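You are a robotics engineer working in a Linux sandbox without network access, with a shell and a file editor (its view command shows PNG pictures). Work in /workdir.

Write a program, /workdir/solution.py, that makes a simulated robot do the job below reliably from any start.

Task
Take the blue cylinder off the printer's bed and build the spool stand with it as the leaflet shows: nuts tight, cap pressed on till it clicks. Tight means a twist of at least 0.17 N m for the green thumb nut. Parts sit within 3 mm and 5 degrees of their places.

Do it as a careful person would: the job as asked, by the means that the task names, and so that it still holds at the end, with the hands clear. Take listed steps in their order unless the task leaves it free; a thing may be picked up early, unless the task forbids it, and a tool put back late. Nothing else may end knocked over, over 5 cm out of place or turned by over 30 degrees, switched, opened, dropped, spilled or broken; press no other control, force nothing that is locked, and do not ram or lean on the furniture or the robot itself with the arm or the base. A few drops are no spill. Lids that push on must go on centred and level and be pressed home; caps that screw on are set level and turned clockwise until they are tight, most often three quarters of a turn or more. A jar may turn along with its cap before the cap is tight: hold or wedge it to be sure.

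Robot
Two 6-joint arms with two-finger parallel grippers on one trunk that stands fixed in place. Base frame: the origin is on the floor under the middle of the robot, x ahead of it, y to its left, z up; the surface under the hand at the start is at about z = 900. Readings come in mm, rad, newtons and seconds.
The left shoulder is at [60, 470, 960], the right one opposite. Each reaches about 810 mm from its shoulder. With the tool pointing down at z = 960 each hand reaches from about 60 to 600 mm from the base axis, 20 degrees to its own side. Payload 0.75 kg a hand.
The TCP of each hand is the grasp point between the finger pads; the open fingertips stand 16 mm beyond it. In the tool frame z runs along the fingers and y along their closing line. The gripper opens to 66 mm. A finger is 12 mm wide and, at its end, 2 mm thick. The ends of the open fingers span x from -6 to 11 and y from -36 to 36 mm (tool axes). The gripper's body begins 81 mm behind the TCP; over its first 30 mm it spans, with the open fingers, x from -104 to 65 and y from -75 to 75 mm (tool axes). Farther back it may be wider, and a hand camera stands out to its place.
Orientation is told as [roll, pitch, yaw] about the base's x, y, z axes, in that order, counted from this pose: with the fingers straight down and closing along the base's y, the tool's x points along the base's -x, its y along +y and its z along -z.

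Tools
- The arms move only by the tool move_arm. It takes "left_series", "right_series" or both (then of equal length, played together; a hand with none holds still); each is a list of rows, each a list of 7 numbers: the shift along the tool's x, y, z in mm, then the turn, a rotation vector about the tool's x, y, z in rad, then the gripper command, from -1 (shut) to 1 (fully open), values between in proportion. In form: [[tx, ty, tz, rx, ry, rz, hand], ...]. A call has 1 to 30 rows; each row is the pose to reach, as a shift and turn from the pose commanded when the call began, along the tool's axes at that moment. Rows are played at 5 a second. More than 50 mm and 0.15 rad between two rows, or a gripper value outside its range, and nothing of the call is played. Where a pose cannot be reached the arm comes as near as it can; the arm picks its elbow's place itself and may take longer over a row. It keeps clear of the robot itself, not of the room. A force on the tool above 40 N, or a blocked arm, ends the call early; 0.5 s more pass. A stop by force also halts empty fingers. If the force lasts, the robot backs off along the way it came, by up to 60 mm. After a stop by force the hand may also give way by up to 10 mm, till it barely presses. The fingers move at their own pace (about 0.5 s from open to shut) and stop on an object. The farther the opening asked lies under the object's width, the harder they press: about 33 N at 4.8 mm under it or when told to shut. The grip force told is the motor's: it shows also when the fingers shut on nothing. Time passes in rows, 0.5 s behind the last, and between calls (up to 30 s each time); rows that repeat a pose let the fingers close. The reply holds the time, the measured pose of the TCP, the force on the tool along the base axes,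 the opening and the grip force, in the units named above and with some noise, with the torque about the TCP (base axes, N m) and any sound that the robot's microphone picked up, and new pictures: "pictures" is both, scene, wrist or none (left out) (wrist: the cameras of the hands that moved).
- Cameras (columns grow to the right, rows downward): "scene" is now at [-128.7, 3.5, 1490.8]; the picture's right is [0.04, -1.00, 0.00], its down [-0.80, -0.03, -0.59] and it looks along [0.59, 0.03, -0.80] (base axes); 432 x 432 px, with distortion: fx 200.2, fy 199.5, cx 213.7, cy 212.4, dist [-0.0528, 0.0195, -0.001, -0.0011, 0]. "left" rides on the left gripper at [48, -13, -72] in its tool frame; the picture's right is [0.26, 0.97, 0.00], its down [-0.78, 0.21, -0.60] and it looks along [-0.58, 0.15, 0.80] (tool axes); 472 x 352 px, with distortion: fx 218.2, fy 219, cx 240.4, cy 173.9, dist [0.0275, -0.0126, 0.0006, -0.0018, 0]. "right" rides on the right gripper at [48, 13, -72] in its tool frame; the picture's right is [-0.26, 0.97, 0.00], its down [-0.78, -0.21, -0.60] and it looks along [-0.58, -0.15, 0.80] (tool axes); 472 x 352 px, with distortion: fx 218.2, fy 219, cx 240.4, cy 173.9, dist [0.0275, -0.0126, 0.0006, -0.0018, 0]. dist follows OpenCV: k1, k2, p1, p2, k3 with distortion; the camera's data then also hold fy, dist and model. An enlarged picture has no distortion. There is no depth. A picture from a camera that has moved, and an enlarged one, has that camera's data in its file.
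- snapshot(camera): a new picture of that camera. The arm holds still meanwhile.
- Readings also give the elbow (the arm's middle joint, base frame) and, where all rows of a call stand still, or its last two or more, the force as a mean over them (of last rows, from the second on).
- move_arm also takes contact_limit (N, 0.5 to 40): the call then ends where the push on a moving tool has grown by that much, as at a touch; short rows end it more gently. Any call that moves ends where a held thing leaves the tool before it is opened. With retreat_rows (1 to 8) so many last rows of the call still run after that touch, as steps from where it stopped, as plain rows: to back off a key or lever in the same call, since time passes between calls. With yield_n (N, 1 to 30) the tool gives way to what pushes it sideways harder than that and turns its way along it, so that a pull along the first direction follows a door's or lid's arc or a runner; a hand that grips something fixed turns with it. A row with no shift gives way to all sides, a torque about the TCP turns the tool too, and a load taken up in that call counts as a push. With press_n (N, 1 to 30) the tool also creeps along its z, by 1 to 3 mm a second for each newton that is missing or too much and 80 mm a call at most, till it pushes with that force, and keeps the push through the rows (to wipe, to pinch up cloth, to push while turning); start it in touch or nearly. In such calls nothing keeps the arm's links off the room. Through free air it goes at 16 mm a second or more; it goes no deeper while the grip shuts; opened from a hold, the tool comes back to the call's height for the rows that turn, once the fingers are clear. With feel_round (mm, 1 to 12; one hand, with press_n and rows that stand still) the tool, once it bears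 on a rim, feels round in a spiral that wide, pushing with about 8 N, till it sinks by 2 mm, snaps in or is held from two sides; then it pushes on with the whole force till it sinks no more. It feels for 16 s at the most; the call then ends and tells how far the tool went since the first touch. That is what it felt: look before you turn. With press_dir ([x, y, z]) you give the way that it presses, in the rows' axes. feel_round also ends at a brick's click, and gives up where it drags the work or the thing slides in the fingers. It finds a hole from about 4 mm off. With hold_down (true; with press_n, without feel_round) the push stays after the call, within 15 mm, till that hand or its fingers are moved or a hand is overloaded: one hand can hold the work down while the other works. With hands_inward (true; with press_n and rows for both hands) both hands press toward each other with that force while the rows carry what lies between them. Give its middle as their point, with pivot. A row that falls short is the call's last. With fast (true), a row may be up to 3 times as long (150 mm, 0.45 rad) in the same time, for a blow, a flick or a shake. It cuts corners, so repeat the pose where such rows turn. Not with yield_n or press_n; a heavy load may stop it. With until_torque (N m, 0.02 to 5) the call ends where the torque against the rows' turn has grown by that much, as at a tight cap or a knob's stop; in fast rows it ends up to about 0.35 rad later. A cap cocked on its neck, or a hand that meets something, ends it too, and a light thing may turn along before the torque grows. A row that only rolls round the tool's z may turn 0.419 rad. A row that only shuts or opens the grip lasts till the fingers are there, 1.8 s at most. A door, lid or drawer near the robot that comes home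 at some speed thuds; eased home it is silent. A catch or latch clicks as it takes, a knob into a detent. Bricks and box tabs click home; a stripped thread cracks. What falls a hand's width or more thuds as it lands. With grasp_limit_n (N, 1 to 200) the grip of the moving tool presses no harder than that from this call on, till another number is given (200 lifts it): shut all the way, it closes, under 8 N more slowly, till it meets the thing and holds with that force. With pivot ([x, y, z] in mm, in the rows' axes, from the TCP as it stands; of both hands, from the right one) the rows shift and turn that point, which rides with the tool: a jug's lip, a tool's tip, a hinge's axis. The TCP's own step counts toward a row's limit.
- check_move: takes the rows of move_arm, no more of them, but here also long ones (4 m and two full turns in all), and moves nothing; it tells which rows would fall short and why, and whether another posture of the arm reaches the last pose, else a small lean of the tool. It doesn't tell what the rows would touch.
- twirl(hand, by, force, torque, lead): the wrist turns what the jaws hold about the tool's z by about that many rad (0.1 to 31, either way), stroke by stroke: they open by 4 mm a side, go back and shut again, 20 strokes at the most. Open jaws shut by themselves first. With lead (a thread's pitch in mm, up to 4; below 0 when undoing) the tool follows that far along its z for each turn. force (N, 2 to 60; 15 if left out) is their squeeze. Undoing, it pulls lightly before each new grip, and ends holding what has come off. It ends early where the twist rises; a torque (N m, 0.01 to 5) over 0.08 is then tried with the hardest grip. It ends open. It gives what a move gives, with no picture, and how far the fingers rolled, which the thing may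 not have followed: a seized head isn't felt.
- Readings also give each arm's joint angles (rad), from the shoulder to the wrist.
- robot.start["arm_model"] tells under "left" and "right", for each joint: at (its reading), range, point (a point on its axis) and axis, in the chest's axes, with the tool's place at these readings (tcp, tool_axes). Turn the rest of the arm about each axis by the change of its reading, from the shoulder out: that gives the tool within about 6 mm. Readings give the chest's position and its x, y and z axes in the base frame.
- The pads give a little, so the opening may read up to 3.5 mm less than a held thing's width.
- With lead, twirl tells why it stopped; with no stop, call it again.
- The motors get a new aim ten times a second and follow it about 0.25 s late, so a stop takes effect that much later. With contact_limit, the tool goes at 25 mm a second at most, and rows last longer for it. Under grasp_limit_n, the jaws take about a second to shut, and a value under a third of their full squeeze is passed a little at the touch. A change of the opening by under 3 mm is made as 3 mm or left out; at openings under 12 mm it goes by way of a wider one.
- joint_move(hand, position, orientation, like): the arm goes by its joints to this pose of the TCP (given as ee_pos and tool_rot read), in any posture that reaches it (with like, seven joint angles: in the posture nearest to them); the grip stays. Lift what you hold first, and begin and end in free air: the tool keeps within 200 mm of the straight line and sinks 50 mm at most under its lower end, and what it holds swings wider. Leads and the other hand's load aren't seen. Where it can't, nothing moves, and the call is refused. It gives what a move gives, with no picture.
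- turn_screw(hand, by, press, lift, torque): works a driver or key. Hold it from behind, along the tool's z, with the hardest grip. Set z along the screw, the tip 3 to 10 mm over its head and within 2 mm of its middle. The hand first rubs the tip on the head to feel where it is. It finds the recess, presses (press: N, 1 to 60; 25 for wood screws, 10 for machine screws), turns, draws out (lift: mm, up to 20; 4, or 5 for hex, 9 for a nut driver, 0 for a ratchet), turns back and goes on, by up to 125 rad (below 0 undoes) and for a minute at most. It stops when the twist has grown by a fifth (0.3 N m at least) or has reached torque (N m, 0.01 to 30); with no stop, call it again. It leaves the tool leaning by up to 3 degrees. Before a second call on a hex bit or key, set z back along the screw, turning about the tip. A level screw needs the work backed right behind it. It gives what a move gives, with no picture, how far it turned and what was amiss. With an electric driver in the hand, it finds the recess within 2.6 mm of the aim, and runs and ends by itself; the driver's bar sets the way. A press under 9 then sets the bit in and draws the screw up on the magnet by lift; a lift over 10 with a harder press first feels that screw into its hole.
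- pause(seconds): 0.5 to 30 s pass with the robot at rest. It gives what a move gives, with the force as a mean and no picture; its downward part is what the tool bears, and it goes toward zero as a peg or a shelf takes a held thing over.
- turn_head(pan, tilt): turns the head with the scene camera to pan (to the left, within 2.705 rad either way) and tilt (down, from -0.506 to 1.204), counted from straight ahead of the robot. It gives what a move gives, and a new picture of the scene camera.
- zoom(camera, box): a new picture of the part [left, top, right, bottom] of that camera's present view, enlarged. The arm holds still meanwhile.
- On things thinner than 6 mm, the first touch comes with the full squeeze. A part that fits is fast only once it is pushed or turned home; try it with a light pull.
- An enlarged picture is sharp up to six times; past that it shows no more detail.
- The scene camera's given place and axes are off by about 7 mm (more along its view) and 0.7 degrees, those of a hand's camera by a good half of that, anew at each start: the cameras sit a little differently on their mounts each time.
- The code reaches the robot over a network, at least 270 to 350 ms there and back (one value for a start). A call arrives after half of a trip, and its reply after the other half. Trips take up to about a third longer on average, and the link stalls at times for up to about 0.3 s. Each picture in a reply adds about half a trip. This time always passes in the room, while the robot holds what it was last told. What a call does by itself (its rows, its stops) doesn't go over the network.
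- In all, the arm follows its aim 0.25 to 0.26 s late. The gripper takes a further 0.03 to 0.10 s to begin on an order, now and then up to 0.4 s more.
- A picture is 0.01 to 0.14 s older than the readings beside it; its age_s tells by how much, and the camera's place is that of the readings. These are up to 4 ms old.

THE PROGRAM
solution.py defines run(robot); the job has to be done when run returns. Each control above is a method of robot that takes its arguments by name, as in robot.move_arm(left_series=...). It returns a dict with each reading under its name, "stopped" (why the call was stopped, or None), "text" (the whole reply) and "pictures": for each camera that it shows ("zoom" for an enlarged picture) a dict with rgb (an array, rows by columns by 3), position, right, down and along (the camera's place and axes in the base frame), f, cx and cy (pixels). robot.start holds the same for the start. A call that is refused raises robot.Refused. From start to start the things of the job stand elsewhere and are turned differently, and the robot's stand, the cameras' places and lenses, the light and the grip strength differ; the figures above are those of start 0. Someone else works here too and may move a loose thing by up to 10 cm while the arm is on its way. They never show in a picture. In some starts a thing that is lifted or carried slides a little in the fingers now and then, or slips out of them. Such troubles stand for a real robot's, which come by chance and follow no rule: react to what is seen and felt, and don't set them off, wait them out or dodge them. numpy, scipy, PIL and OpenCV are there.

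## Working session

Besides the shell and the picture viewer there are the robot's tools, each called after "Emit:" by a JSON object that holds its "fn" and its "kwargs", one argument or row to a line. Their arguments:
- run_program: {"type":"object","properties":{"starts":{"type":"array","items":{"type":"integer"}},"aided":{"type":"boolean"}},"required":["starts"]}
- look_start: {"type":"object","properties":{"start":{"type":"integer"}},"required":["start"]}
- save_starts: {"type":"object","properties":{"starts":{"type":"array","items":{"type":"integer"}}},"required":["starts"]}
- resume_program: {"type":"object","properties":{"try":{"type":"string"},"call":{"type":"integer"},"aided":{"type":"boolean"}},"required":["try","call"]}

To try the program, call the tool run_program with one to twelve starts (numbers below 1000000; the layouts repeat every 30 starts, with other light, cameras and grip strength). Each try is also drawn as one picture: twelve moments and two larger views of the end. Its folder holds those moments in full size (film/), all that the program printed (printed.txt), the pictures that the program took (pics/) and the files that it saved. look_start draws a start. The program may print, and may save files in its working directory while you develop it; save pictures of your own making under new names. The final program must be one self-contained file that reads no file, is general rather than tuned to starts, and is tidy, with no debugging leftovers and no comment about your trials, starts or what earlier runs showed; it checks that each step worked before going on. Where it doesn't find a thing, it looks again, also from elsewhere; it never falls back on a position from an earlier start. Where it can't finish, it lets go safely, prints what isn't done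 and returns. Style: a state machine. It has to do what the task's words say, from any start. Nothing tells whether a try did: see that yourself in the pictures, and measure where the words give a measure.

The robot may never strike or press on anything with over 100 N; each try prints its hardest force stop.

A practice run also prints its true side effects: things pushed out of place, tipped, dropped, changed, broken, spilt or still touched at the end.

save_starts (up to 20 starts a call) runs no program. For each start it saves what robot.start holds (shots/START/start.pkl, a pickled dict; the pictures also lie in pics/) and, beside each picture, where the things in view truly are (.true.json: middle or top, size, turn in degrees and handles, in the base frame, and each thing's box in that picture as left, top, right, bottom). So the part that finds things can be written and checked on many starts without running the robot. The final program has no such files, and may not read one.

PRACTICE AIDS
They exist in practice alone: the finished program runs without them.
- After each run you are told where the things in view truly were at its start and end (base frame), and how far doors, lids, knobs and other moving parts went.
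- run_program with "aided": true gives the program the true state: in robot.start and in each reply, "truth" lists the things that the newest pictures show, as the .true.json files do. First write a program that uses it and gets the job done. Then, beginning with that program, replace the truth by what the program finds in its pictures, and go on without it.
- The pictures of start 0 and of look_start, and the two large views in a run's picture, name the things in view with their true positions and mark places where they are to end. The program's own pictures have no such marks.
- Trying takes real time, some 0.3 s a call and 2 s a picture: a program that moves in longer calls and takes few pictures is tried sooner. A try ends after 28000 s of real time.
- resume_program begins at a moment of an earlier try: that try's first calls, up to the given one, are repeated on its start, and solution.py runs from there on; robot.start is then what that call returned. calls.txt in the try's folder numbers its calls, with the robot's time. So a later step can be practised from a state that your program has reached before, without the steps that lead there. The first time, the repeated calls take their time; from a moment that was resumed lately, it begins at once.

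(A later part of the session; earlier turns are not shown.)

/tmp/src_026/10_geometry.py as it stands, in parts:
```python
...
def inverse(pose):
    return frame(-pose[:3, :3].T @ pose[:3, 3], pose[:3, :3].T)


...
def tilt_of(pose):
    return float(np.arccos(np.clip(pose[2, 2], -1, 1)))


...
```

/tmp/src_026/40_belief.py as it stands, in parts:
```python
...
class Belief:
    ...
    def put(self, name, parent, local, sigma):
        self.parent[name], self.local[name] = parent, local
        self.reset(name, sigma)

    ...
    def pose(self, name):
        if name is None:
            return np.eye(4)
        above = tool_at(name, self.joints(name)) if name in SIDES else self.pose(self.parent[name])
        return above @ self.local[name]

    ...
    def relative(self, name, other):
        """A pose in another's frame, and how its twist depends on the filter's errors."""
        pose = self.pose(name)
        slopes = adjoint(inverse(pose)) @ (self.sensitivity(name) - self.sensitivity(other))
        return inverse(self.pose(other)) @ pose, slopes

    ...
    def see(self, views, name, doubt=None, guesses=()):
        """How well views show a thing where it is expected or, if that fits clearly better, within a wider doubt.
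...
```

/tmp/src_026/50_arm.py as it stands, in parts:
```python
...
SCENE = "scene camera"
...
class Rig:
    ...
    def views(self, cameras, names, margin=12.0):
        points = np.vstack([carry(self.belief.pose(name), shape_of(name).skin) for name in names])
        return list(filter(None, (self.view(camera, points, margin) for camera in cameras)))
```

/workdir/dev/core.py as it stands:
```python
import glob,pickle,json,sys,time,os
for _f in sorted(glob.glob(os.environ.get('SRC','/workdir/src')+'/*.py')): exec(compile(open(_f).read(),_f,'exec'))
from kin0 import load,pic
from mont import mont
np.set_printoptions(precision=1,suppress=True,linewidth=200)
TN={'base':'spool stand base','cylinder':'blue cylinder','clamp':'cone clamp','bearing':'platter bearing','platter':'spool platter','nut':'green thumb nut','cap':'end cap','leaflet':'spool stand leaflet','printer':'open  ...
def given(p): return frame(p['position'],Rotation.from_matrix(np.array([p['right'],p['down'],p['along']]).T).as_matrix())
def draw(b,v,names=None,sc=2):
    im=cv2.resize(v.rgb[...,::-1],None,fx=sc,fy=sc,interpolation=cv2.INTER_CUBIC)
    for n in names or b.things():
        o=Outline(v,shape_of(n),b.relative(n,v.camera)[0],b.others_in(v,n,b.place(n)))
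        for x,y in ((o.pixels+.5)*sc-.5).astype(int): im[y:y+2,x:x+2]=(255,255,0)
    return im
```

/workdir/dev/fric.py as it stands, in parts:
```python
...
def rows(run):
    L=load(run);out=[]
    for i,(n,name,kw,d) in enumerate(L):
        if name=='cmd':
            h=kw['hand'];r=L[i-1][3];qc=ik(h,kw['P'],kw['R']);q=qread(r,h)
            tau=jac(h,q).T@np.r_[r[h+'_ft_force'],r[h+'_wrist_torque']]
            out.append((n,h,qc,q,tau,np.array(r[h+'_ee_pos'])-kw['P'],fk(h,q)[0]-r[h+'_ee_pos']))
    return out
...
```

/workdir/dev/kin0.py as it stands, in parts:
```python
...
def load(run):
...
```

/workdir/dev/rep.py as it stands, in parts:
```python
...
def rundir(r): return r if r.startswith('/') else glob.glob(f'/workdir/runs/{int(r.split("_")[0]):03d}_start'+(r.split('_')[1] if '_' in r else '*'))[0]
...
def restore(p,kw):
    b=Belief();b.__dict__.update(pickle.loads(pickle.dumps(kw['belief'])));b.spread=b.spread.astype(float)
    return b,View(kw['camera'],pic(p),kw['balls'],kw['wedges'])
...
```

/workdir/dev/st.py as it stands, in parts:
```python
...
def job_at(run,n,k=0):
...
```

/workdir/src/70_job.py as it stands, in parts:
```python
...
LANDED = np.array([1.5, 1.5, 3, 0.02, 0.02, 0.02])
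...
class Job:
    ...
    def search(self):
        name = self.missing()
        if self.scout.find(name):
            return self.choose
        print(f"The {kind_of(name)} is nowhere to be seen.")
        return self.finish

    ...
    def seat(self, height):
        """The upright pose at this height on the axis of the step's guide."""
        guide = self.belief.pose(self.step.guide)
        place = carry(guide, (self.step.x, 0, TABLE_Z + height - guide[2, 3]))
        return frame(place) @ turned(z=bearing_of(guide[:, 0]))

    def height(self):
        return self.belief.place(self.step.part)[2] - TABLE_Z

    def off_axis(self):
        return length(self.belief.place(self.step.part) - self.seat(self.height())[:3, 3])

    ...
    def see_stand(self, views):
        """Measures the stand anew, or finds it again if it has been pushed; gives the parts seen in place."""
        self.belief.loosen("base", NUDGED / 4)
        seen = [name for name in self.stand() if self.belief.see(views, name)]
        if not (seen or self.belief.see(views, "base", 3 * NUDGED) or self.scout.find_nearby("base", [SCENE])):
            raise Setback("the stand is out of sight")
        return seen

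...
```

```bash
cd /workdir && cat src/50_arm.py src/65_scout.py
```

```text
# ---------------------------------------------------------------- driving the robot

JOINT_SIGNS = {"left": np.array([-1, 1, 1, -1, 1, -1]), "right": np.ones(6)}
STIFFNESS = 1000 * np.array([43.0, 265.0, 227.0, 10.4, 37.0, 10.4])
ROWS_PER_CALL = 30
SCENE = "scene camera"
REST = {"left": np.array([-2.0, -0.12, 1.6, 0, 1.66, 0]), "right": np.array([-0.75, -0.25, 1.65, 0, 1.74, 0])}


def motor_lead(q, way):
    """How far each motor must be aimed past its angle against weight and friction, going this way."""
    hand = np.sin(q[1] + q[2] + q[4])
    arm = np.sin(q[1] + ELBOW_CRANK) + 0.65 * np.sin(q[1] + q[2]) + 0.15 * hand
    sag = np.array([0, -2.5 - 17.5 * arm, -6.5, 9 * np.sin(q[3]) * np.sin(q[4]), -2.7 * hand, 0])
    return (sag + way * np.array([3, 5.5 + 11 * arm, 8, 2.5, 3.4, 3.2])) / 1000


class Arm:
    """Drives one arm along true joint angles, aiming each motor ahead by what sag and friction take."""

    def __init__(self, rig, side):
        self.rig, self.belief, self.side, self.camera = rig, rig.belief, side, side + " camera"
        self.sag_trim, self.friction_trim = np.zeros(6), np.zeros(6)
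        self.command, self.adrift = self.read_pose(), False
        self.grip = FULL_OPENING
        self.held = None

    def reading(self, name):
        return np.array(self.rig.reply[f"{self.side}_{name}"], float)

    def read_pose(self):
        return frame(self.reading("ee_pos"), Rotation.from_euler("xyz", self.reading("tool_rot")).as_matrix()) \
            @ turned(y=np.pi)

    def read_joints(self):
        """The joint readings, sharpened by the finer reading of the tool's place."""
        q = np.delete(self.reading("joint angles"), 2) * JOINT_SIGNS[self.side]
        tool = tool_at(self.side, q)
        weights = np.array([10, 10, 10, 2000, 2000, 2000])
        slopes = weights[:, None] * adjoint(inverse(tool)) @ joint_twists(self.side, q)
        misses = weights * to_twist(inverse(tool) @ self.read_pose())
        return q + np.linalg.solve(slopes.T @ slopes + 2000 ** 2 * np.eye(6), slopes.T @ misses)

    @property
    def joints(self):
        return self.belief.joints(self.side)

    @property
    def pose(self):
        return self.belief.pose(self.side)

    @property
    def opening(self):
        return float(self.reading("opening"))

    def holding(self, pose):
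        """The pose of the tool that has its part at this pose, spun so that the jaws close across it."""
        hold = inverse(self.belief.local[self.held])
        spin = np.pi / 2 - bearing_of(hold[:, 1])
        return pose @ turned(z=spin if shape_of(self.held).round else spin - wrapped(spin, np.pi)) @ hold

    def grounded(self, pose):
        """The pose of the tool, lowered or raised until its part or a finger touches the bench."""
        balls = FINGER_BALLS[:, :3] + (0, self.opening / 2, 4)
        part = carry(self.belief.local[self.held], shape_of(self.held).rims)
        return raised(pose, TABLE_Z - carry(pose, np.vstack([part, balls, balls * (1, -1, 1)]))[:, 2].min())

    def solve(self, pose):
        q = joints_for(self.side, pose @ inverse(self.belief.local[self.side]))
        if q is None:
            raise Setback(f"a pose is out of the {self.side} arm's reach")
        return q

    def aim(self, q, way):
        return q - self.belief.zero[self.side] + motor_lead(q, way) + self.sag_trim + way * self.friction_trim

    def conclude(self, reply, command):
        """Notes what the motors now aim at; after a stop that has to be guessed from where the arm is."""
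        why = reply["stopped"] or ("out of reach" in reply["text"] and "a row was out of reach")
        self.command = tool_at(self.side, self.aim(self.joints, 0)) if why else command
        if why:
            for arm in self.rig.arms.values():
                arm.adrift = True
            raise Setback(f"the {self.side} arm: {why}")

    def play(self, poses, **options):
        """Sends commanded poses as rows."""
        for first in range(0, len(poses), ROWS_PER_CALL):
            batch = poses[first:first + ROWS_PER_CALL]
            rows = [[*map(float, to_twist(inverse(self.command) @ pose)), 2 * self.grip / FULL_OPENING - 1]
                    for pose in batch]
            self.conclude(self.rig.call("move_arm", **{self.side + "_series": rows}, **options), batch[-1])

    def open_to(self, opening):
        self.grip = min(opening, FULL_OPENING)
        self.play([self.command] * 2)

    def follow(self, path, pace=30.0, push=None, jaws=None, **options):
        """Sets the jaws, then goes through joint angles at a pace in mm a row.

        In touch with something it pushes down with so many newtons; in free air it learns from what it misses.
        """
        here, poses = self.joints, [self.command] * (1 if jaws is None else 2)
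        self.grip = self.grip if jaws is None else min(jaws, FULL_OPENING)
        for q in path:
            way = np.clip((q - here) / 0.0008, -1, 1)
            here = np.where(abs(way) == 1, q, here)
            load = -(push or 0) * np.r_[UP, np.cross(tool_at(self.side, q)[:3, 3], UP)]
            give = load @ joint_twists(self.side, q) / STIFFNESS
            start, end = poses[-1], tool_at(self.side, self.aim(q, way) + give)
            shift, turn = apart(start, end)
            count = int(max(shift / pace, turn / (0.3 if options.get("fast") else 0.148))) + 1
            poses += [blend(start, end, (k + 1) / count) for k in range(count)]
        self.play(poses[1:] + poses[-1:] * (push is None), **options)
        if push is None and path[-1][2] > 0.9 and not self.adrift:
            short = 0.15 * np.clip(path[-1] - self.joints, -0.005, 0.005) * (abs(way) == 1)
            self.sag_trim = np.clip(self.sag_trim + short, -0.009, 0.009)
            self.friction_trim = np.clip(self.friction_trim + way * short, -0.006, 0.006)

    def glide(self, goal, start=None, pace=15.0, **options):
        """Moves the tool along a straight line."""
        start = self.pose if start is None else start
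        count = int(apart(start, goal)[0] / (0.9 * pace)) + 1
        self.follow([self.solve(blend(start, goal, (k + 1) / count)) for k in range(count)], pace, **options)

    def settle(self, goal, across, upright=2.5, tries=4):
        """Corrects the tool's pose until it is that near to the goal."""
        for _ in range(tries):
            miss = self.pose[:3, 3] - goal[:3, 3]
            if length(miss[:2]) < across and abs(miss[2]) < upright and apart(goal, self.pose)[1] < across / 40:
                break
            self.glide(goal)

    def swing_to_rest(self):
        """Lets the robot go there by its joints, after which the motors' aim is known exactly."""
        aim = self.aim(REST[self.side], 0)
        pose = tool_at(self.side, aim)
        angles = Rotation.from_matrix((pose @ turned(y=np.pi))[:3, :3]).as_euler("xyz")
        like = np.insert(aim * JOINT_SIGNS[self.side], 2, 0)
        self.conclude(self.rig.call("joint_move", hand=self.side, position=pose[:3, 3].tolist(),
                                    orientation=angles.tolist(), like=like.tolist()), pose)
        self.adrift, self.sag_trim = False, np.zeros(6)

    def path(self, corners):
        """Joint angles from here through these corners; the forearm is rolled level where the wrist is straight."""
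        steps = (0.07, 0.07, 0.11, 0.12, 0.12, 0.12)
        path = np.vstack([np.linspace(a, b, 2 + int((abs(b - a) / steps).max()))[1:]
                          for a, b in zip([self.joints] + corners, corners)])
        reads = path[:-1] - self.belief.zero[self.side]
        roll = reads[:, 3] * np.clip((0.4 - abs(reads[:, 4])) / 0.25, 0, 1)
        path[:-1] += np.outer(roll, (0, 0, 0, -1, 0, 1))
        return path

    def move(self, goal):
        """Takes the arm to these joint angles by a way that is clear of all known things."""
        self.follow(Room(self.rig, self.side, load=self.held).route(goal), pace=48)

    @property
    def resting(self):
        return abs(self.joints - REST[self.side]).max() < 0.2

    def rest(self):
        if self.adrift or not self.resting:
            self.move(REST[self.side])
            self.swing_to_rest()

    def back_off(self):
        poses = (backed(self.pose, distance) for distance in (50, 35, 20))
        self.glide(next((pose for pose in poses if joints_for(self.side, backed(pose, 5)) is not None), self.pose))


class Rig:
    """The robot with its arms and cameras, and the belief that they feed."""

    def __init__(self, robot):
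        self.robot, self.reply, self.belief = robot, robot.start, Belief()
        self.arms = {side: Arm(self, side) for side in SIDES}
        self.lenses = {name: View(name, picture) for name, picture in robot.start["pictures"].items()}
        self.clicked, self.whim = False, 0.0
        self.note(robot.start)

    def note(self, reply):
        self.reply = reply
        self.clicked |= bool(re.search("heard:.*(snap|click)", reply.get("text", "")))
        for side, arm in self.arms.items():
            self.belief.arm_moved(side, arm.read_joints())
        return reply

    def call(self, control, **arguments):
        try:
            return self.note(getattr(self.robot, control)(**arguments))
        except self.robot.Refused as refusal:
            raise Setback(f"{control} was refused: {refusal}") from refusal

    def face_table(self):
        picture = self.call("turn_head", pan=0.0, tilt=0.7)["pictures"]["scene"]
        axes = Rotation.from_matrix(np.transpose([picture[axis] for axis in ("right", "down", "along")]))
        self.belief.put(SCENE, None, frame(picture["position"], axes.as_matrix()), (5, 5, 8, 0.01, 0.01, 0.01))

    def view(self, camera, points, margin=12.0):
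        """An enlarged picture of these points, or None if the camera does not face them."""
        lens, to_camera = self.lenses[kind_of(camera)], inverse(self.belief.pose(camera))
        points = carry(to_camera, points)
        if not lens.sees(points).any():
            return None
        pixels = np.vstack([lens.pixels(points + (k, k, 0)) for k in (-margin, margin)]).clip(0, lens.size)
        half = lens.size * np.clip((np.ptp(pixels, axis=0) / lens.size).max(), 1 / 6, 1) / 2
        middle = np.clip((pixels.min(0) + pixels.max(0)) / 2, half, lens.size - half)
        box = [int(round(edge)) for edge in (*(middle - half), *(middle + half))]
        picture = self.robot.zoom(camera=kind_of(camera), box=box)["pictures"]["zoom"]
        balls, wedges = [], []
        for arm in self.arms.values():
            hand = to_camera @ arm.pose
            for faces in finger_faces(arm.opening):
                normals = faces[:, :3] @ hand[:3, :3].T
                wedges.append(np.c_[normals, faces[:, 3] + normals @ hand[:3, 3]])
            if arm.camera != camera:
                balls.append(body_balls(arm.side, arm.joints, arm.opening)[2 * len(FINGER_BALLS):])
        balls = np.vstack(balls)
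        return View(camera, picture, np.c_[carry(to_camera, balls[:, :3]), balls[:, 3] + 5], wedges)

    def views(self, cameras, names, margin=12.0):
        points = np.vstack([carry(self.belief.pose(name), shape_of(name).skin) for name in names])
        return list(filter(None, (self.view(camera, points, margin) for camera in cameras)))


# ---------------------------------------------------------------- finding things

@dataclass
class Area:
    """A region on a level, and the discs (x, y, z, radius) that pictures of it have to take in."""
    region: tuple
    level: float
    tiles: tuple

    @property
    def quarters(self):
        return sorted(((x + i * radius / 2.5, y + j * radius / 2.5, z, radius * 0.62)
                       for x, y, z, radius in self.tiles for i in (-1, 1) for j in (-1, 1)), key=lambda tile: tile[1])


BENCH = Area(((200, -580), (700, 480)), TABLE_Z, ((430, 280, 920, 215), (430, -50, 900, 215), (430, -380, 900, 215)))
GANTRY = Area(((600, -600), (850, -50)), TABLE_Z, ((700, -350, 1280, 330),))
BED = Area(((620, -600), (920, -50)), TABLE_Z + BED_HEIGHT, ((750, -320, 1060, 250),))
CORNER = Area(((220, 150), (450, 650)), TABLE_Z, (BENCH.tiles[0], (330, 450, 980, 215)))
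AREAS = {"leaflet": [CORNER], "printer": [GANTRY], "cylinder": [BED, BENCH]}
NUDGED = np.array([2, 2, 0.05, 0.001, 0.001, 0.03])
SHOVED = np.array([40, 40, 0.05, 0.001, 0.001, 0.15])


class Scout:
    """Finds things: first in wide pictures from the head, then in closer ones, then from the hands."""

    def __init__(self, rig):
        self.rig, self.belief = rig, rig.belief

    def tile(self, camera, tile):
        return self.rig.view(camera, circle(tile[3], 0, 8) + tile[:3])

    def clear_view(self):
        for arm in self.rig.arms.values():
            arm.rest()

    def approach(self, arm, place, swerve, lean, distance):
        """Whether an arm could bring its open hand to face a place."""
        pose = Room(self.rig, arm.side).vantage(place, swerve, lean, distance)
        if pose is not None:
            arm.grip = FULL_OPENING
            arm.move(arm.solve(pose))
        return pose is not None

    def glance(self, names):
        """Looks for things that stand as they were laid out."""
        views = {}
        for name in names:
            area = AREAS.get(name, [BENCH])[0]
            views.update({tile: self.tile(SCENE, tile) for tile in area.tiles if tile not in views})
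            self.belief.discover([views[tile] for tile in area.tiles], name, area.region, area.level)

    def ever_closer(self, areas):
        """Areas with views of them: the whole from the head, then the quarters, then those from either hand."""
        for area in areas:
            yield area, [self.tile(SCENE, tile) for tile in area.tiles]
        for area in areas:
            yield area, [self.tile(SCENE, tile) for tile in area.quarters]
        for sign, area, tile in ((sign, area, tile) for sign in (1, -1) for area in areas for tile in area.quarters):
            arm, other = (self.rig.arms[side] for side in (SIDES if sign * tile[1] > 0 else SIDES[::-1]))
            other.rest()
            if self.approach(arm, tile[:3], 0, 0.5 if tile[2] < 1000 else 1.2, 200):
                yield area, [self.tile(arm.camera, tile)]

    def find(self, name):
        self.clear_view()
        return any(self.spot(name, views, area.region, area.level)
                   for area, views in self.ever_closer(AREAS.get(name, [BENCH])))

    def spot(self, name, views, region, level):
        """Looks for a thing in these views; a part may lie in any way, which a close look then has to confirm."""
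        views, astray = list(filter(None, views)), kind_of(name) in GRIPS
        if not self.belief.discover(views, name, region, level, astray):
            return False
        middle = carry(self.belief.pose(name), shape_of(name).middle)[:2]
        return not astray or self.belief.discover(self.rig.views(sorted({view.camera for view in views}), [name], 25),
                                                  name, (middle - 45, middle + 45), level, astray)

    def find_nearby(self, name, cameras):
        """Looks for a thing that has been pushed away from where it stood."""
        place = self.belief.place(name)
        views = list(filter(None, (self.tile(camera, (*place, 170)) for camera in cameras)))
        if name in self.belief.parent.values():
            self.belief.loosen(name, SHOVED)
            if not self.belief.see(views, "cylinder"):
                return False
            camera = self.belief.pose(views[0].camera)
            self.belief.put(name, None, best_heading(views[0], camera, shape_of(name), self.belief.pose(name)), RESTING)
            return self.belief.see(views, name)
        level = BED.level if in_printer(raised(frame(place), 10)) else BENCH.level
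        return self.spot(name, views, (place[:2] - 125, place[:2] + 125), level)

    def bare_spots(self, radius):
        """Places on the bench with nothing within a radius, those first that both arms reach best."""
        view, to_camera = self.tile(SCENE, (400, 0, TABLE_Z, 290)), inverse(self.belief.pose(SCENE))
        spots = np.array([(x, y, TABLE_Z) for x in range(300, 521, 20) for y in range(-240, 241, 20)])
        disc = np.vstack([circle(ring, 0, int(ring)) for ring in np.arange(radius, 5, -9)])
        pixels = view.pixels(carry(to_camera, spots[:, None] + disc))
        shades = sample(view.channels["grey"], pixels)
        spots = spots[(view.shows(pixels) & (abs(shades / np.median(shades) - 1) < 0.25)).all(1)]
        chosen = []
        for spot in sorted(spots, key=lambda spot: max(length(spot - SHOULDER[side]) for side in SIDES)):
            if all(length(spot - other) > 70 for other in chosen) \
                    and all(self.belief.distance(name, spot) > radius for name in self.belief.things()):
                chosen.append(spot)
        return chosen
```

```bash
cd /workdir && cat > dev/checks.py <<'E'
import re,sys,glob,collections
import numpy as np
res=collections.defaultdict(list)
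for f in sorted(glob.glob('runs/02[4-9]_*/trace.txt')+glob.glob('runs/03*/trace.txt')):
    L=open(f).read().split('\n')
    for i,l in enumerate(L):
        m=re.search(r'STATE check (\w+) (\w+)',l)
        if not m: continue
        kind='nut' if m[2]=='nut' else m[1]
        j=i+1;rows=[]
        while j<len(L) and 'STATE' not in L[j]: rows.append(L[j]);j+=1
        sees=[r for r in rows if ' see ' in r]
        if not sees: continue
        last=re.search(r'see . (\w+( [ab])?) ',sees[-1])[1]
        mine=[r for r in sees if f' {last} ' in r]
        e=re.search(r'e\[(.*?)\]',mine[-1])
        if not e: continue
        e=np.array(e[1].split(),float)
        res[kind].append((np.linalg.norm(e[:2]),e[2],f.split('/')[1],' '.join(re.search(r'see (.) .*? (ok|NO) (q\S+)',r).expand(r'\1\2\3') for r in mine),[r[-40:] for r in rows if 'SETBACK' in r]))
for k,v in res.items():
    a=np.array([x[:2] for x in v]);print(k,len(v),'xy pct',np.percentile(a[:,0],[50,90,100]).round(1),'z',np.percentile(a[:,1],[0,50,100]).round(1))
    for x in sorted(v,reverse=True)[:5]: print('   ',round(x[0],1),*x[1:])
E
python3 dev/checks.py; cat dev/rep.py dev/st.py
```

```text
cylinder 48 xy pct [3.9 6.5 8.7] z [-4.9  0.6  1.8]
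    8.7 0.9 024_start33 sokq0.86 rokq0.95 []
    6.9 0.6 025_start33 sokq0.87 rokq0.98 []
    6.8 0.3 025_start57 sokq0.83 rokq0.95 []
    6.8 0.8 026_start63 sokq0.87 rokq0.95 sokq0.80 rNOq0.73 []
    6.6 0.9 025_start54 sokq0.89 rokq0.93 []
clamp 48 xy pct [ 3.6  6.8 14.3] z [-0.5 -0.1  6.4]
    14.3 6.4 025_start72 sNOq0.00 lNOq0.22 sNOq0.00 lNOq0.70 sNOq0.00 lNOq0.51 sNOq0.00 lokq0.74 [' the part has not gone down to its place']
    9.1 -0.3 024_start33 sokq0.84 rokq0.80 []
    7.3 0.2 026_start76 sokq0.84 rokq0.86 sokq0.85 rokq0.88 []
    7.2 -0.5 026_start63 sokq0.83 rokq0.83 sokq0.84 rokq0.81 []
    6.9 -0.5 027_start53 sokq0.81 rokq0.78 sokq0.83 rokq0.78 []
nut 99 xy pct [  3.8   7.4 104.9] z [-0.2  0.5 52.5]
    104.9 52.5 026_start63 sNOq0.15 rNOq0.16 sNOq0.17 rNOq0.15 sNOq0.40 rNOq0.12 ['8.2 SETBACK the part is not on the stand']
    34.1 38.1 026_start73 sokq0.51 lNOq0.03 sokq0.64 lNOq0.10 sokq0.47 lNOq0.06 [' the part has not gone down to its place']
    32.1 27.3 026_start62 sNOq0.56 rNOq0.16 sokq0.60 rNOq0.12 sNOq0.13 rNOq0.18 [' the part has not gone down to its place']
    12.8 0.4 024_start42 sNOq0.12 sNOq0.00 sNOq0.00 sNOq0.00 sNOq0.00 ['9.2 SETBACK the part is not on the stand']
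    9.0 0.5 024_start33 sokq0.88 lokq0.92 []
bearing 47 xy pct [  4.    7.2 193.4] z [-0.6 -0.3 59.5]
    193.4 59.5 026_start66 sokq0.93 rokq0.87 sokq0.93 rokq0.86 []
    126.7 56.0 026_start61 sNOq0.18 lNOq0.18 sNOq0.14 lNOq0.24 sNOq0.10 lNOq0.00 ['7.5 SETBACK the part is not on the stand']
    8.4 -0.4 027_start53 sokq0.84 rokq0.88 sokq0.83 rokq0.89 []
    8.0 -0.4 025_start33 sokq0.92 rokq0.90 []
    7.6 -0.5 024_start33 sokq0.91 rokq0.90 []
platter 46 xy pct [  4.3   7.2 243.6] z [-1.  -0.2 71.9]
    243.6 71.9 026_start66 sokq0.83 rokq0.83 sokq0.83 rokq0.83 []
    8.0 -0.7 027_start53 sokq0.87 lokq0.86 sokq0.69 lNOq0.78 []
    7.9 0.1 026_start63 sokq0.78 rokq0.86 sokq0.61 rokq0.84 []
    7.6 -0.1 025_start33 sokq0.73 rokq0.80 []
    7.2 -0.2 024_start33 sokq0.77 rokq0.82 []
cap 49 xy pct [  4.1   6.2 287.4] z [ -1.4  -0.9 138.6]
    287.4 138.6 026_start66 sokq0.98 lokq0.85 sokq0.99 lokq0.85 []
    7.9 -0.7 026_start63 sokq1.00 lokq0.85 sokq1.00 lokq0.85 []
    7.6 -0.7 025_start33 sokq1.00 lokq0.91 []
    7.5 -0.7 024_start33 sokq1.00 lokq0.95 []
    7.2 -1.3 027_start53 sokq1.00 lokq1.00 sokq1.00 lokq1.00 []
"""python3 rep.py RUN call[:name,name] ... -> /tmp/m.png ; prior in magenta, fit in cyan"""
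from core import *
def rundir(r): return r if r.startswith('/') else glob.glob(f'/workdir/runs/{int(r.split("_")[0]):03d}_start'+(r.split('_')[1] if '_' in r else '*'))[0]
def views(run):
    out={};p=None
    for n,name,kw,d in load(rundir(run)):
        if name=='zoom': p=d['pictures']['zoom']
        if name=='view': out[n]=(p,kw)
    return out
def restore(p,kw):
    b=Belief();b.__dict__.update(pickle.loads(pickle.dumps(kw['belief'])));b.spread=b.spread.astype(float)
    return b,View(kw['camera'],pic(p),kw['balls'],kw['wedges'])
def dots(im,v,b,n,pose,col,sc):
    o=Outline(v,shape_of(n),pose,b.others_in(v,n,b.place(n)))
    for x,y in ((o.pixels+.5)*sc-.5).round().astype(int): im[y:y+1+(sc>1),x:x+1+(sc>1)]=col
if __name__=='__main__':
    import os
    sc=float(os.environ.get('SC',1.3));V=views(sys.argv[1]);ims=[]
    for a in sys.argv[2:]:
        n,*names=a.split(':');b,v=restore(*V[int(n)])
        im=cv2.resize(v.rgb[...,::-1],None,fx=sc,fy=sc,interpolation=cv2.INTER_CUBIC)
        for m in (names[0].replace('_',' ').split(',') if names else []):
            dots(im,v,b,m,b.relative(m,v.camera)[0],(255,0,255),sc)
            f=b.match(v,m);dots(im,v,b,m,f.pose,(255,255,0),sc)
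            print(n,m,b.accept(v,m,f),round(f.quality,2),round(f.share,2),round(f.contrast,1),b.place(m))
        cv2.putText(im,n,(2,14),0,.5,(0,255,255));ims.append(im)
    mont(ims,'/tmp/m.png',min(len(ims),int(os.environ.get('COLS',2))))
from rep import *
class FakeRobot:
    class Refused(Exception): pass
def job_at(run,n,k=0):
    d=[kw for m,name,kw,_ in load(rundir(run)) if name=='state' and m==n][k]
    r=FakeRobot();r.start=dict(d['reply'],pictures={k:dict(p,rgb=np.zeros((432,432,3) if k=='scene' else (352,472,3),np.uint8)) for k,p in d['lenses'].items()})
    j=Job(r);vars(j.belief).update(d['belief']);vars(j).update(d['plain'])
    for s,v in zip(j.steps,d['steps']): vars(s).update({k:v[k] for k in('part','placed','done')})
    for k,v in d['arms'].items(): vars(j.arms[k]).update(v)
    j.step,j.arm,j.plan,j.uncalibrated=j.steps[d['step']],j.arms[d['arm']],d['plan'] and Plan(**d['plan']),[j.arms[k] for k in d['unc']]
    return j
```

```bash
cd /workdir && cat runs/026_start66/printed.txt | cut -c1-200; grep -n "STATE\|SETBACK\|TEXT" runs/026_start66/trace.txt | cut -c1-150 | head -90
```

```text
DROP clamp 1124 (385, -256, 925, 180) [66] clamp on the studs: x
The clamp is nowhere to be seen.
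Not done: clamp on the studs, first nut tight, second nut tight, bearing on the shaft, platter on the shaft, cap pressed on
SKIP clamp on the studs
DROP nut 1022 (292, 89, 907, 0) (535, -32, 907, 0) [140] first nut tight: x
DROP bearing 1018 (349, -313, 906, 0) [208] bearing on the shaft: x
DROP platter 1140 (457, 111, 926, 0) [252] platter on the shaft: x
DROP cap 1138 (358, 160, 910, 0) [295] cap pressed on: x
The spool stand is built.
END [('clamp', 925, 180)]
calls 361 cpu 222 real 1188
1:   0    0.0 STATE survey cylinder in the ring  real0
12:   9    6.3 STATE choose cylinder in the ring  real50
13:   9    6.3 STATE calibrate cylinder in the ring  real50
24:  19   42.9 STATE choose cylinder in the ring  real81
25:  19   42.9 STATE calibrate cylinder in the ring  real81
37:  31   73.9 STATE choose cylinder in the ring  real116
38:  31   73.9 STATE take cylinder in the ring right cylinder cost0.0 lean1.70 h106 hd0 sw0.00 real116
53:  42   94.1 STATE bring cylinder in the ring  real149
55:  43   98.5 STATE fit cylinder in the ring  real155
75:  53  110.8 STATE check cylinder in the ring  real176
82:  55  110.8 STATE choose cylinder in the ring  real181
83:  55  110.8 STATE take clamp on the studs right clamp cost5.6 lean0.65 h28 hd0 sw0.00 real181
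95:  63  126.8 STATE bring clamp on the studs  real202
96:  64  131.2    TEXT heard: thud
98:  66  134.5 SETBACK x
99:  66  134.5 STATE recover clamp on the studs  real212
103:  70  144.6 STATE choose clamp on the studs  real220
104:  70  144.6 STATE search clamp on the studs  real220
126: 127  340.3 STATE finish clamp on the studs  real617
128: 129  353.5 STATE choose clamp on the studs  real630
129: 129  353.5 STATE take first nut tight left nut b cost1.8 lean0.55 h21 hd0 sw0.00 real631
141: 137  366.9 STATE bring first nut tight  real648
142: 138  370.1    TEXT heard: thud
144: 140  373.4 SETBACK x
145: 140  373.4 STATE recover first nut tight  real654
149: 144  382.6 STATE choose first nut tight  real661
150: 144  382.6 STATE search first nut tight  real661
153: 148  382.6 STATE choose first nut tight  real672
154: 148  382.6 STATE take first nut tight left nut b cost1.8 lean0.55 h21 hd0 sw0.00 real673
166: 156  401.1 STATE bring first nut tight  real691
168: 157  407.5 STATE fit first nut tight  real699
196: 171  426.0 STATE check first nut tight  real725
206: 173  426.0 STATE choose first nut tight  real728
208: 175  433.2 STATE take second nut tight right nut a cost1.8 lean0.55 h21 hd2 sw0.00 real733
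220: 183  446.8 STATE bring second nut tight  real750
222: 184  452.4 STATE fit second nut tight  real757
251: 195  466.0 STATE check second nut tight  real780
263: 197  466.0 STATE choose second nut tight  real783
264: 197  466.0 STATE take bearing on the shaft right bearing cost1.1 lean0.40 h21 hd0 sw0.00 real784
276: 205  478.9 STATE bring bearing on the shaft  real799
278: 208  486.6 SETBACK x
279: 208  486.6 STATE recover bearing on the shaft  real807
283: 212  496.1 STATE choose bearing on the shaft  real816
284: 212  496.1 STATE search bearing on the shaft  real816
287: 216  496.1 STATE choose bearing on the shaft  real822
288: 216  496.1 STATE take bearing on the shaft right bearing cost1.1 lean0.40 h21 hd0 sw0.00 real823
300: 224  513.1 STATE bring bearing on the shaft  real838
302: 225  521.1 STATE fit bearing on the shaft  real847
328: 239  543.9 STATE check bearing on the shaft  real876
341: 241  543.9 STATE choose bearing on the shaft  real878
342: 241  543.9 STATE take platter on the shaft right platter cost2.0 lean0.85 h41 hd0 sw0.00 real879
362: 249  558.6 STATE bring platter on the shaft  real895
363: 250  562.5    TEXT heard: thud
365: 252  566.0 SETBACK x
366: 252  566.0 STATE recover platter on the shaft  real902
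370: 256  576.8 STATE choose platter on the shaft  real911
371: 256  576.8 STATE search platter on the shaft  real911
374: 260  576.8 STATE choose platter on the shaft  real919
375: 260  576.8 STATE take platter on the shaft right platter cost1.7 lean0.70 h41 hd0 sw0.00 real919
387: 268  597.6 STATE bring platter on the shaft  real938
389: 269  602.0 STATE fit platter on the shaft  real943
416: 282  622.3 STATE check platter on the shaft  real973
431: 284  622.3 STATE choose platter on the shaft  real977
432: 284  622.3 STATE take cap pressed on right cap cost3.6 lean0.80 h19 hd0 sw0.00 real978
444: 292  638.4 STATE bring cap pressed on  real995
445: 293  641.9    TEXT heard: thud
447: 295  645.4 SETBACK x
448: 295  645.4 STATE recover cap pressed on  real1002
452: 299  656.5 STATE choose cap pressed on  real1013
453: 299  656.5 STATE search cap pressed on  real1013
456: 303  656.5 STATE choose cap pressed on  real1024
457: 304  656.5 STATE take cap pressed on left cap cost2.9 lean2.45 h4 hd19 sw0.00 real1039
469: 312  687.4 STATE bring cap pressed on  real1062
470: 312  687.4 STATE set_aside cap pressed on  real1062
485: 320  708.8 STATE choose cap pressed on  real1095
486: 320  708.8 STATE search cap pressed on  real1095
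490: 326  716.3 STATE choose cap pressed on  real1110
491: 326  716.3 STATE take cap pressed on left cap cost7.7 lean1.57 h10 hd1 sw0.00 real1110
503: 334  734.5 STATE bring cap pressed on  real1125
505: 335  742.6 STATE fit cap pressed on  real1134
528: 342  751.7 STATE check cap pressed on  real1147
545: 344  751.7 STATE press cap pressed on  real1150
575: 354  775.4    TEXT heard: snap
588: 358  781.2 STATE inspect cap pressed on right cap cost0.8 lean0.25 h18 hd4 sw0.00 real1182
597: 359  781.2 STATE choose cap pressed on  real1183
598: 359  781.2 STATE finish cap pressed on  real1183
```

View /workdir/runs/026_start66/film.png

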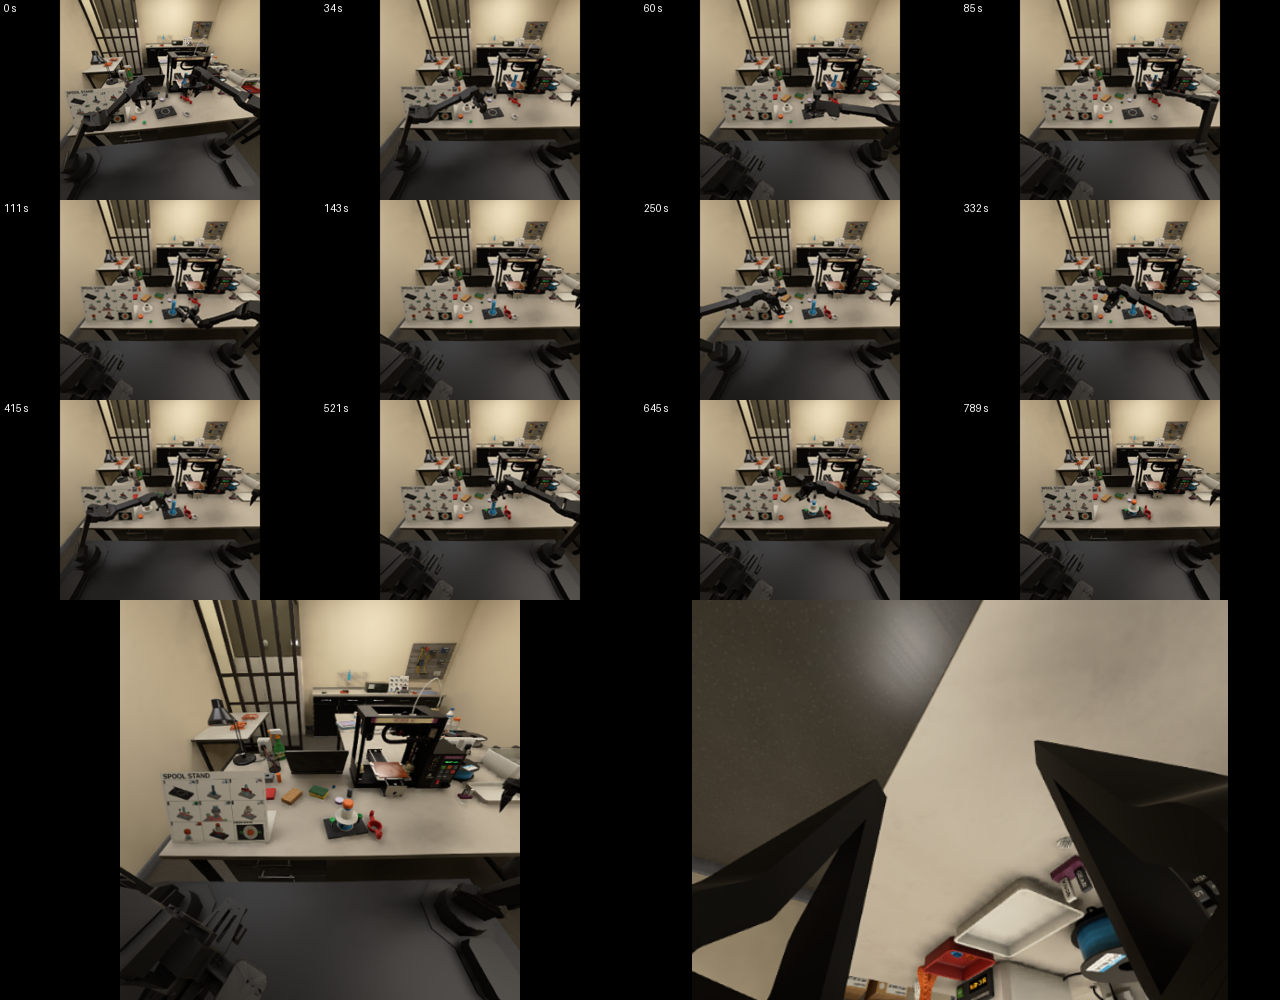

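```bash
cd /workdir/dev && cat > tcheck.py <<'E'
"""replays the check state with both view orders"""
from st import *
import copy
kinds=sys.argv[1].split(',')
for run in sys.argv[2:]:
    L=list(load(rundir(run)));V=views(run)
    for n,name,kw,_ in L:
        if name=='state' and kw['state']=='check' and kw['steps'][kw['step']]['kind'] in kinds and n+1 in V and n+2 in V:
            out=[]
            for order in (1,-1):
                k=[x['state'] for m,nm,x,_ in L if nm=='state' and m==n].index('check')
                j=job_at(run,n,k);b=j.belief;step=j.step;part=step.part
                vs=[restore(*V[m])[1] for m in (n+1,n+2)]
                if vs[0].camera!=SCENE: vs=vs[::-1]
                vs=vs[::order]
                j.see_stand(vs)
                left=b.relative(part,'base')[0]
                b.put(part,'base',inverse(b.pose('base'))@j.seat(step.lands),LANDED)
                s=b.see(vs,part,2*LANDED,[left])
                out.append(f'q{s:.2f} off{j.off_axis():.1f} h{j.height()-step.lands:+.1f} t{tilt_of(b.pose(part)):.3f}')
            print(run,n,part,' | '.join(out))
E
python3 tcheck.py platter,bearing,clamp,cylinder,nut,cap 27_{56,53,72,37,42,50,45,46,47,48,49,52} | sort -k3,3 -s
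```

```text
27_56 302 bearing q1.62 off0.2 h-0.4 t0.006 | q1.64 off0.3 h-0.4 t0.006
27_53 296 bearing q1.72 off0.4 h-0.4 t0.008 | q1.73 off0.4 h-0.5 t0.008
27_72 394 bearing q1.86 off0.5 h-0.1 t0.014 | q1.82 off0.5 h-0.2 t0.015
27_37 329 bearing q1.76 off0.4 h-0.3 t0.008 | q1.75 off0.5 h-0.3 t0.008
27_42 391 bearing q1.81 off0.5 h-0.2 t0.012 | q1.78 off0.5 h-0.3 t0.013
27_50 317 bearing q1.67 off0.9 h-0.3 t0.012 | q1.66 off0.8 h-0.4 t0.011
27_45 295 bearing q1.83 off0.3 h-0.1 t0.011 | q1.82 off0.2 h-0.2 t0.011
27_46 309 bearing q1.89 off0.4 h+0.1 t0.006 | q1.90 off0.4 h+0.1 t0.007
27_47 336 bearing q1.71 off1.0 h-0.3 t0.009 | q1.70 off1.0 h-0.3 t0.009
27_48 310 bearing q1.82 off0.5 h-0.0 t0.014 | q1.75 off0.5 h-0.1 t0.013
27_49 308 bearing q1.79 off0.5 h-0.4 t0.007 | q1.79 off0.5 h-0.4 t0.008
27_52 317 bearing q1.67 off0.3 h-0.4 t0.007 | q1.69 off0.2 h-0.4 t0.006
27_56 379 cap q1.98 off0.7 h-0.8 t0.006 | q1.98 off0.7 h-0.9 t0.005
27_53 343 cap q2.00 off0.7 h-1.3 t0.010 | q1.98 off0.7 h-1.3 t0.007
27_72 442 cap q2.00 off0.4 h-1.0 t0.010 | q1.98 off0.5 h-1.1 t0.008
27_37 374 cap q1.94 off0.7 h-1.0 t0.010 | q1.95 off0.6 h-1.0 t0.011
27_42 438 cap q1.98 off0.7 h-0.7 t0.016 | q1.93 off0.8 h-0.8 t0.011
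27_50 362 cap q2.00 off0.4 h-1.4 t0.008 | q1.95 off0.4 h-1.5 t0.008
27_45 345 cap q2.00 off0.9 h-0.9 t0.007 | q2.00 off1.0 h-0.9 t0.004
27_46 362 cap q2.00 off0.7 h-0.7 t0.010 | q2.00 off0.7 h-0.7 t0.009
27_47 384 cap q1.86 off1.0 h-0.2 t0.010 | q1.96 off1.3 h-0.4 t0.004
27_48 359 cap q2.00 off1.0 h-0.9 t0.014 | q1.97 off1.0 h-0.9 t0.014
27_49 354 cap q1.99 off0.6 h-0.9 t0.012 | q1.97 off0.6 h-0.9 t0.010
27_52 359 cap q2.00 off1.6 h-1.1 t0.012 | q2.00 off1.6 h-1.1 t0.011
27_56 82 clamp q1.76 off0.5 h-0.2 t0.007 | q1.73 off0.6 h-0.2 t0.007
27_53 76 clamp q1.60 off0.4 h-0.4 t0.009 | q1.57 off0.4 h-0.4 t0.010
27_72 75 clamp q0.76 off1.2 h+0.0 t0.012 | q1.77 off1.1 h-0.0 t0.011
27_37 78 clamp q1.68 off0.4 h-0.2 t0.009 | q1.74 off0.3 h-0.2 t0.008
27_42 77 clamp q0.82 off0.3 h+0.3 t0.010 | q0.84 off0.4 h+0.3 t0.009
27_50 80 clamp q1.65 off0.4 h-0.0 t0.006 | q1.58 off0.5 h-0.1 t0.008
27_45 82 clamp q1.65 off0.3 h-0.1 t0.006 | q1.62 off0.3 h-0.1 t0.007
27_46 91 clamp q1.75 off0.6 h+0.1 t0.008 | q1.75 off0.6 h+0.1 t0.009
27_47 81 clamp q1.61 off0.4 h+0.0 t0.005 | q1.60 off0.5 h+0.1 t0.011
27_48 84 clamp q1.65 off0.2 h+0.0 t0.007 | q1.66 off0.1 h+0.0 t0.007
27_49 79 clamp q1.72 off0.5 h-0.5 t0.004 | q1.64 off0.5 h-0.5 t0.005
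27_52 85 clamp q1.54 off0.3 h+0.1 t0.004 | q1.53 off0.4 h+0.2 t0.011
27_56 50 cylinder q1.85 off1.4 h+0.1 t0.004 | q1.82 off1.4 h+0.0 t0.003
27_53 50 cylinder q1.61 off0.9 h-0.0 t0.005 | q1.73 off0.7 h-0.3 t0.006
27_72 50 cylinder q1.71 off1.0 h+0.2 t0.001 | q1.60 off0.8 h+0.2 t0.003
27_37 51 cylinder q1.92 off1.2 h+0.8 t0.005 | q1.87 off1.4 h+0.7 t0.004
27_42 50 cylinder q1.78 off1.5 h-0.5 t0.008 | q1.78 off1.4 h-0.6 t0.006
27_50 52 cylinder q1.82 off1.0 h+0.9 t0.004 | q1.75 off0.9 h+0.8 t0.002
27_45 50 cylinder q1.83 off1.2 h+0.8 t0.005 | q1.83 off1.4 h+0.6 t0.006
27_46 54 cylinder q1.79 off1.1 h+0.9 t0.005 | q1.79 off1.3 h+0.7 t0.006
27_47 54 cylinder q1.79 off0.9 h+1.3 t0.009 | q1.80 off0.8 h+1.3 t0.007
27_48 50 cylinder q1.75 off0.6 h+1.8 t0.002 | q1.78 off0.7 h+1.4 t0.003
27_49 53 cylinder q1.85 off1.4 h-0.1 t0.005 | q1.85 off1.4 h-0.1 t0.004
27_52 50 cylinder q1.71 off0.7 h+1.1 t0.007 | q1.71 off0.8 h+1.1 t0.006
27_56 106 nut b q1.86 off0.3 h-0.1 t0.025 | q1.87 off0.5 h-0.1 t0.046
27_56 203 nut a q1.72 off0.4 h-0.0 t0.022 | q1.74 off0.5 h+0.0 t0.034
27_53 97 nut a q1.80 off0.1 h+0.1 t0.026 | q1.84 off0.1 h+0.1 t0.048
27_53 191 nut b q1.90 off0.5 h-0.5 t0.023 | q1.86 off0.5 h-0.4 t0.025
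27_72 101 nut a q1.75 off0.3 h+0.3 t0.032 | q1.75 off0.5 h+0.1 t0.012
27_72 199 nut b q0.82 off0.8 h-0.3 t0.002 | q0.83 off0.8 h-0.3 t0.002
27_37 104 nut a q1.87 off0.5 h-0.2 t0.044 | q1.86 off0.5 h-0.2 t0.049
27_37 219 nut b q1.83 off0.2 h-0.3 t0.019 | q1.81 off0.1 h-0.2 t0.019
27_42 103 nut b q1.74 off0.1 h-0.3 t0.020 | q1.78 off0.4 h-0.4 t0.046
27_42 203 nut a q0.92 off0.2 h+0.2 t0.003 | q0.96 off0.1 h+0.2 t0.011
27_50 115 nut b q1.78 off0.2 h+0.1 t0.027 | q1.83 off0.5 h+0.0 t0.046
27_50 207 nut a q1.80 off0.1 h+0.0 t0.019 | q1.78 off0.1 h+0.0 t0.018
27_45 105 nut a q1.83 off0.2 h+0.0 t0.019 | q1.81 off0.2 h+0.1 t0.021
27_45 202 nut b q1.81 off1.0 h-0.5 t0.054 | q1.72 off1.0 h-0.4 t0.055
27_46 112 nut b q1.84 off0.4 h+1.0 t0.023 | q1.85 off0.5 h+1.2 t0.026
27_46 217 nut a q1.89 off0.7 h-0.0 t0.041 | q1.88 off0.7 h-0.0 t0.044
27_47 109 nut a q1.64 off0.8 h-0.2 t0.021 | q1.65 off0.8 h-0.1 t0.023
27_47 224 nut b q1.85 off0.2 h+0.1 t0.019 | q1.82 off0.3 h+0.1 t0.014
27_48 105 nut b q1.96 off0.4 h+0.2 t0.049 | q1.94 off0.2 h+0.3 t0.035
27_48 198 nut a q1.81 off0.4 h-0.2 t0.028 | q1.81 off0.4 h-0.2 t0.027
27_49 102 nut b q1.79 off0.2 h-0.0 t0.023 | q1.79 off0.2 h+0.1 t0.026
27_49 199 nut a q1.90 off0.1 h+0.1 t0.027 | q1.89 off0.2 h+0.2 t0.027
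27_52 109 nut b q1.84 off0.2 h+0.3 t0.021 | q1.84 off0.1 h+0.4 t0.020
27_52 206 nut a q1.82 off0.1 h+0.2 t0.021 | q1.82 off0.1 h+0.2 t0.021
27_56 328 platter q0.75 off7.1 h+5.2 t0.040 | q1.61 off0.5 h-0.3 t0.010
27_56 358 platter q1.53 off1.5 h-0.4 t0.005 | q0.92 off1.6 h-0.5 t0.013
27_53 322 platter q1.73 off0.9 h-0.7 t0.005 | q1.60 off0.5 h-0.3 t0.005
27_72 421 platter q1.63 off1.6 h-0.7 t0.007 | q1.61 off1.7 h-0.6 t0.006
27_37 354 platter q1.77 off0.2 h-0.3 t0.010 | q1.62 off0.1 h-0.3 t0.010
27_42 420 platter q1.42 off0.4 h-0.4 t0.013 | q1.61 off0.5 h-0.5 t0.010
27_50 343 platter q1.56 off0.4 h-0.5 t0.007 | q1.55 off0.4 h-0.5 t0.006
27_45 323 platter q1.65 off1.1 h-0.1 t0.007 | q1.63 off1.0 h-0.1 t0.007
27_46 339 platter q1.68 off0.8 h+0.1 t0.006 | q1.68 off0.7 h+0.1 t0.008
27_47 363 platter q1.57 off1.3 h+0.2 t0.009 | q1.54 off1.3 h+0.3 t0.013
27_48 336 platter q1.74 off1.0 h-0.2 t0.007 | q1.64 off0.9 h-0.1 t0.011
27_49 336 platter q1.53 off0.3 h-0.3 t0.006 | q1.56 off0.5 h-0.4 t0.006
27_52 341 platter q1.57 off1.2 h-0.1 t0.002 | q1.49 off1.0 h-0.0 t0.003
```

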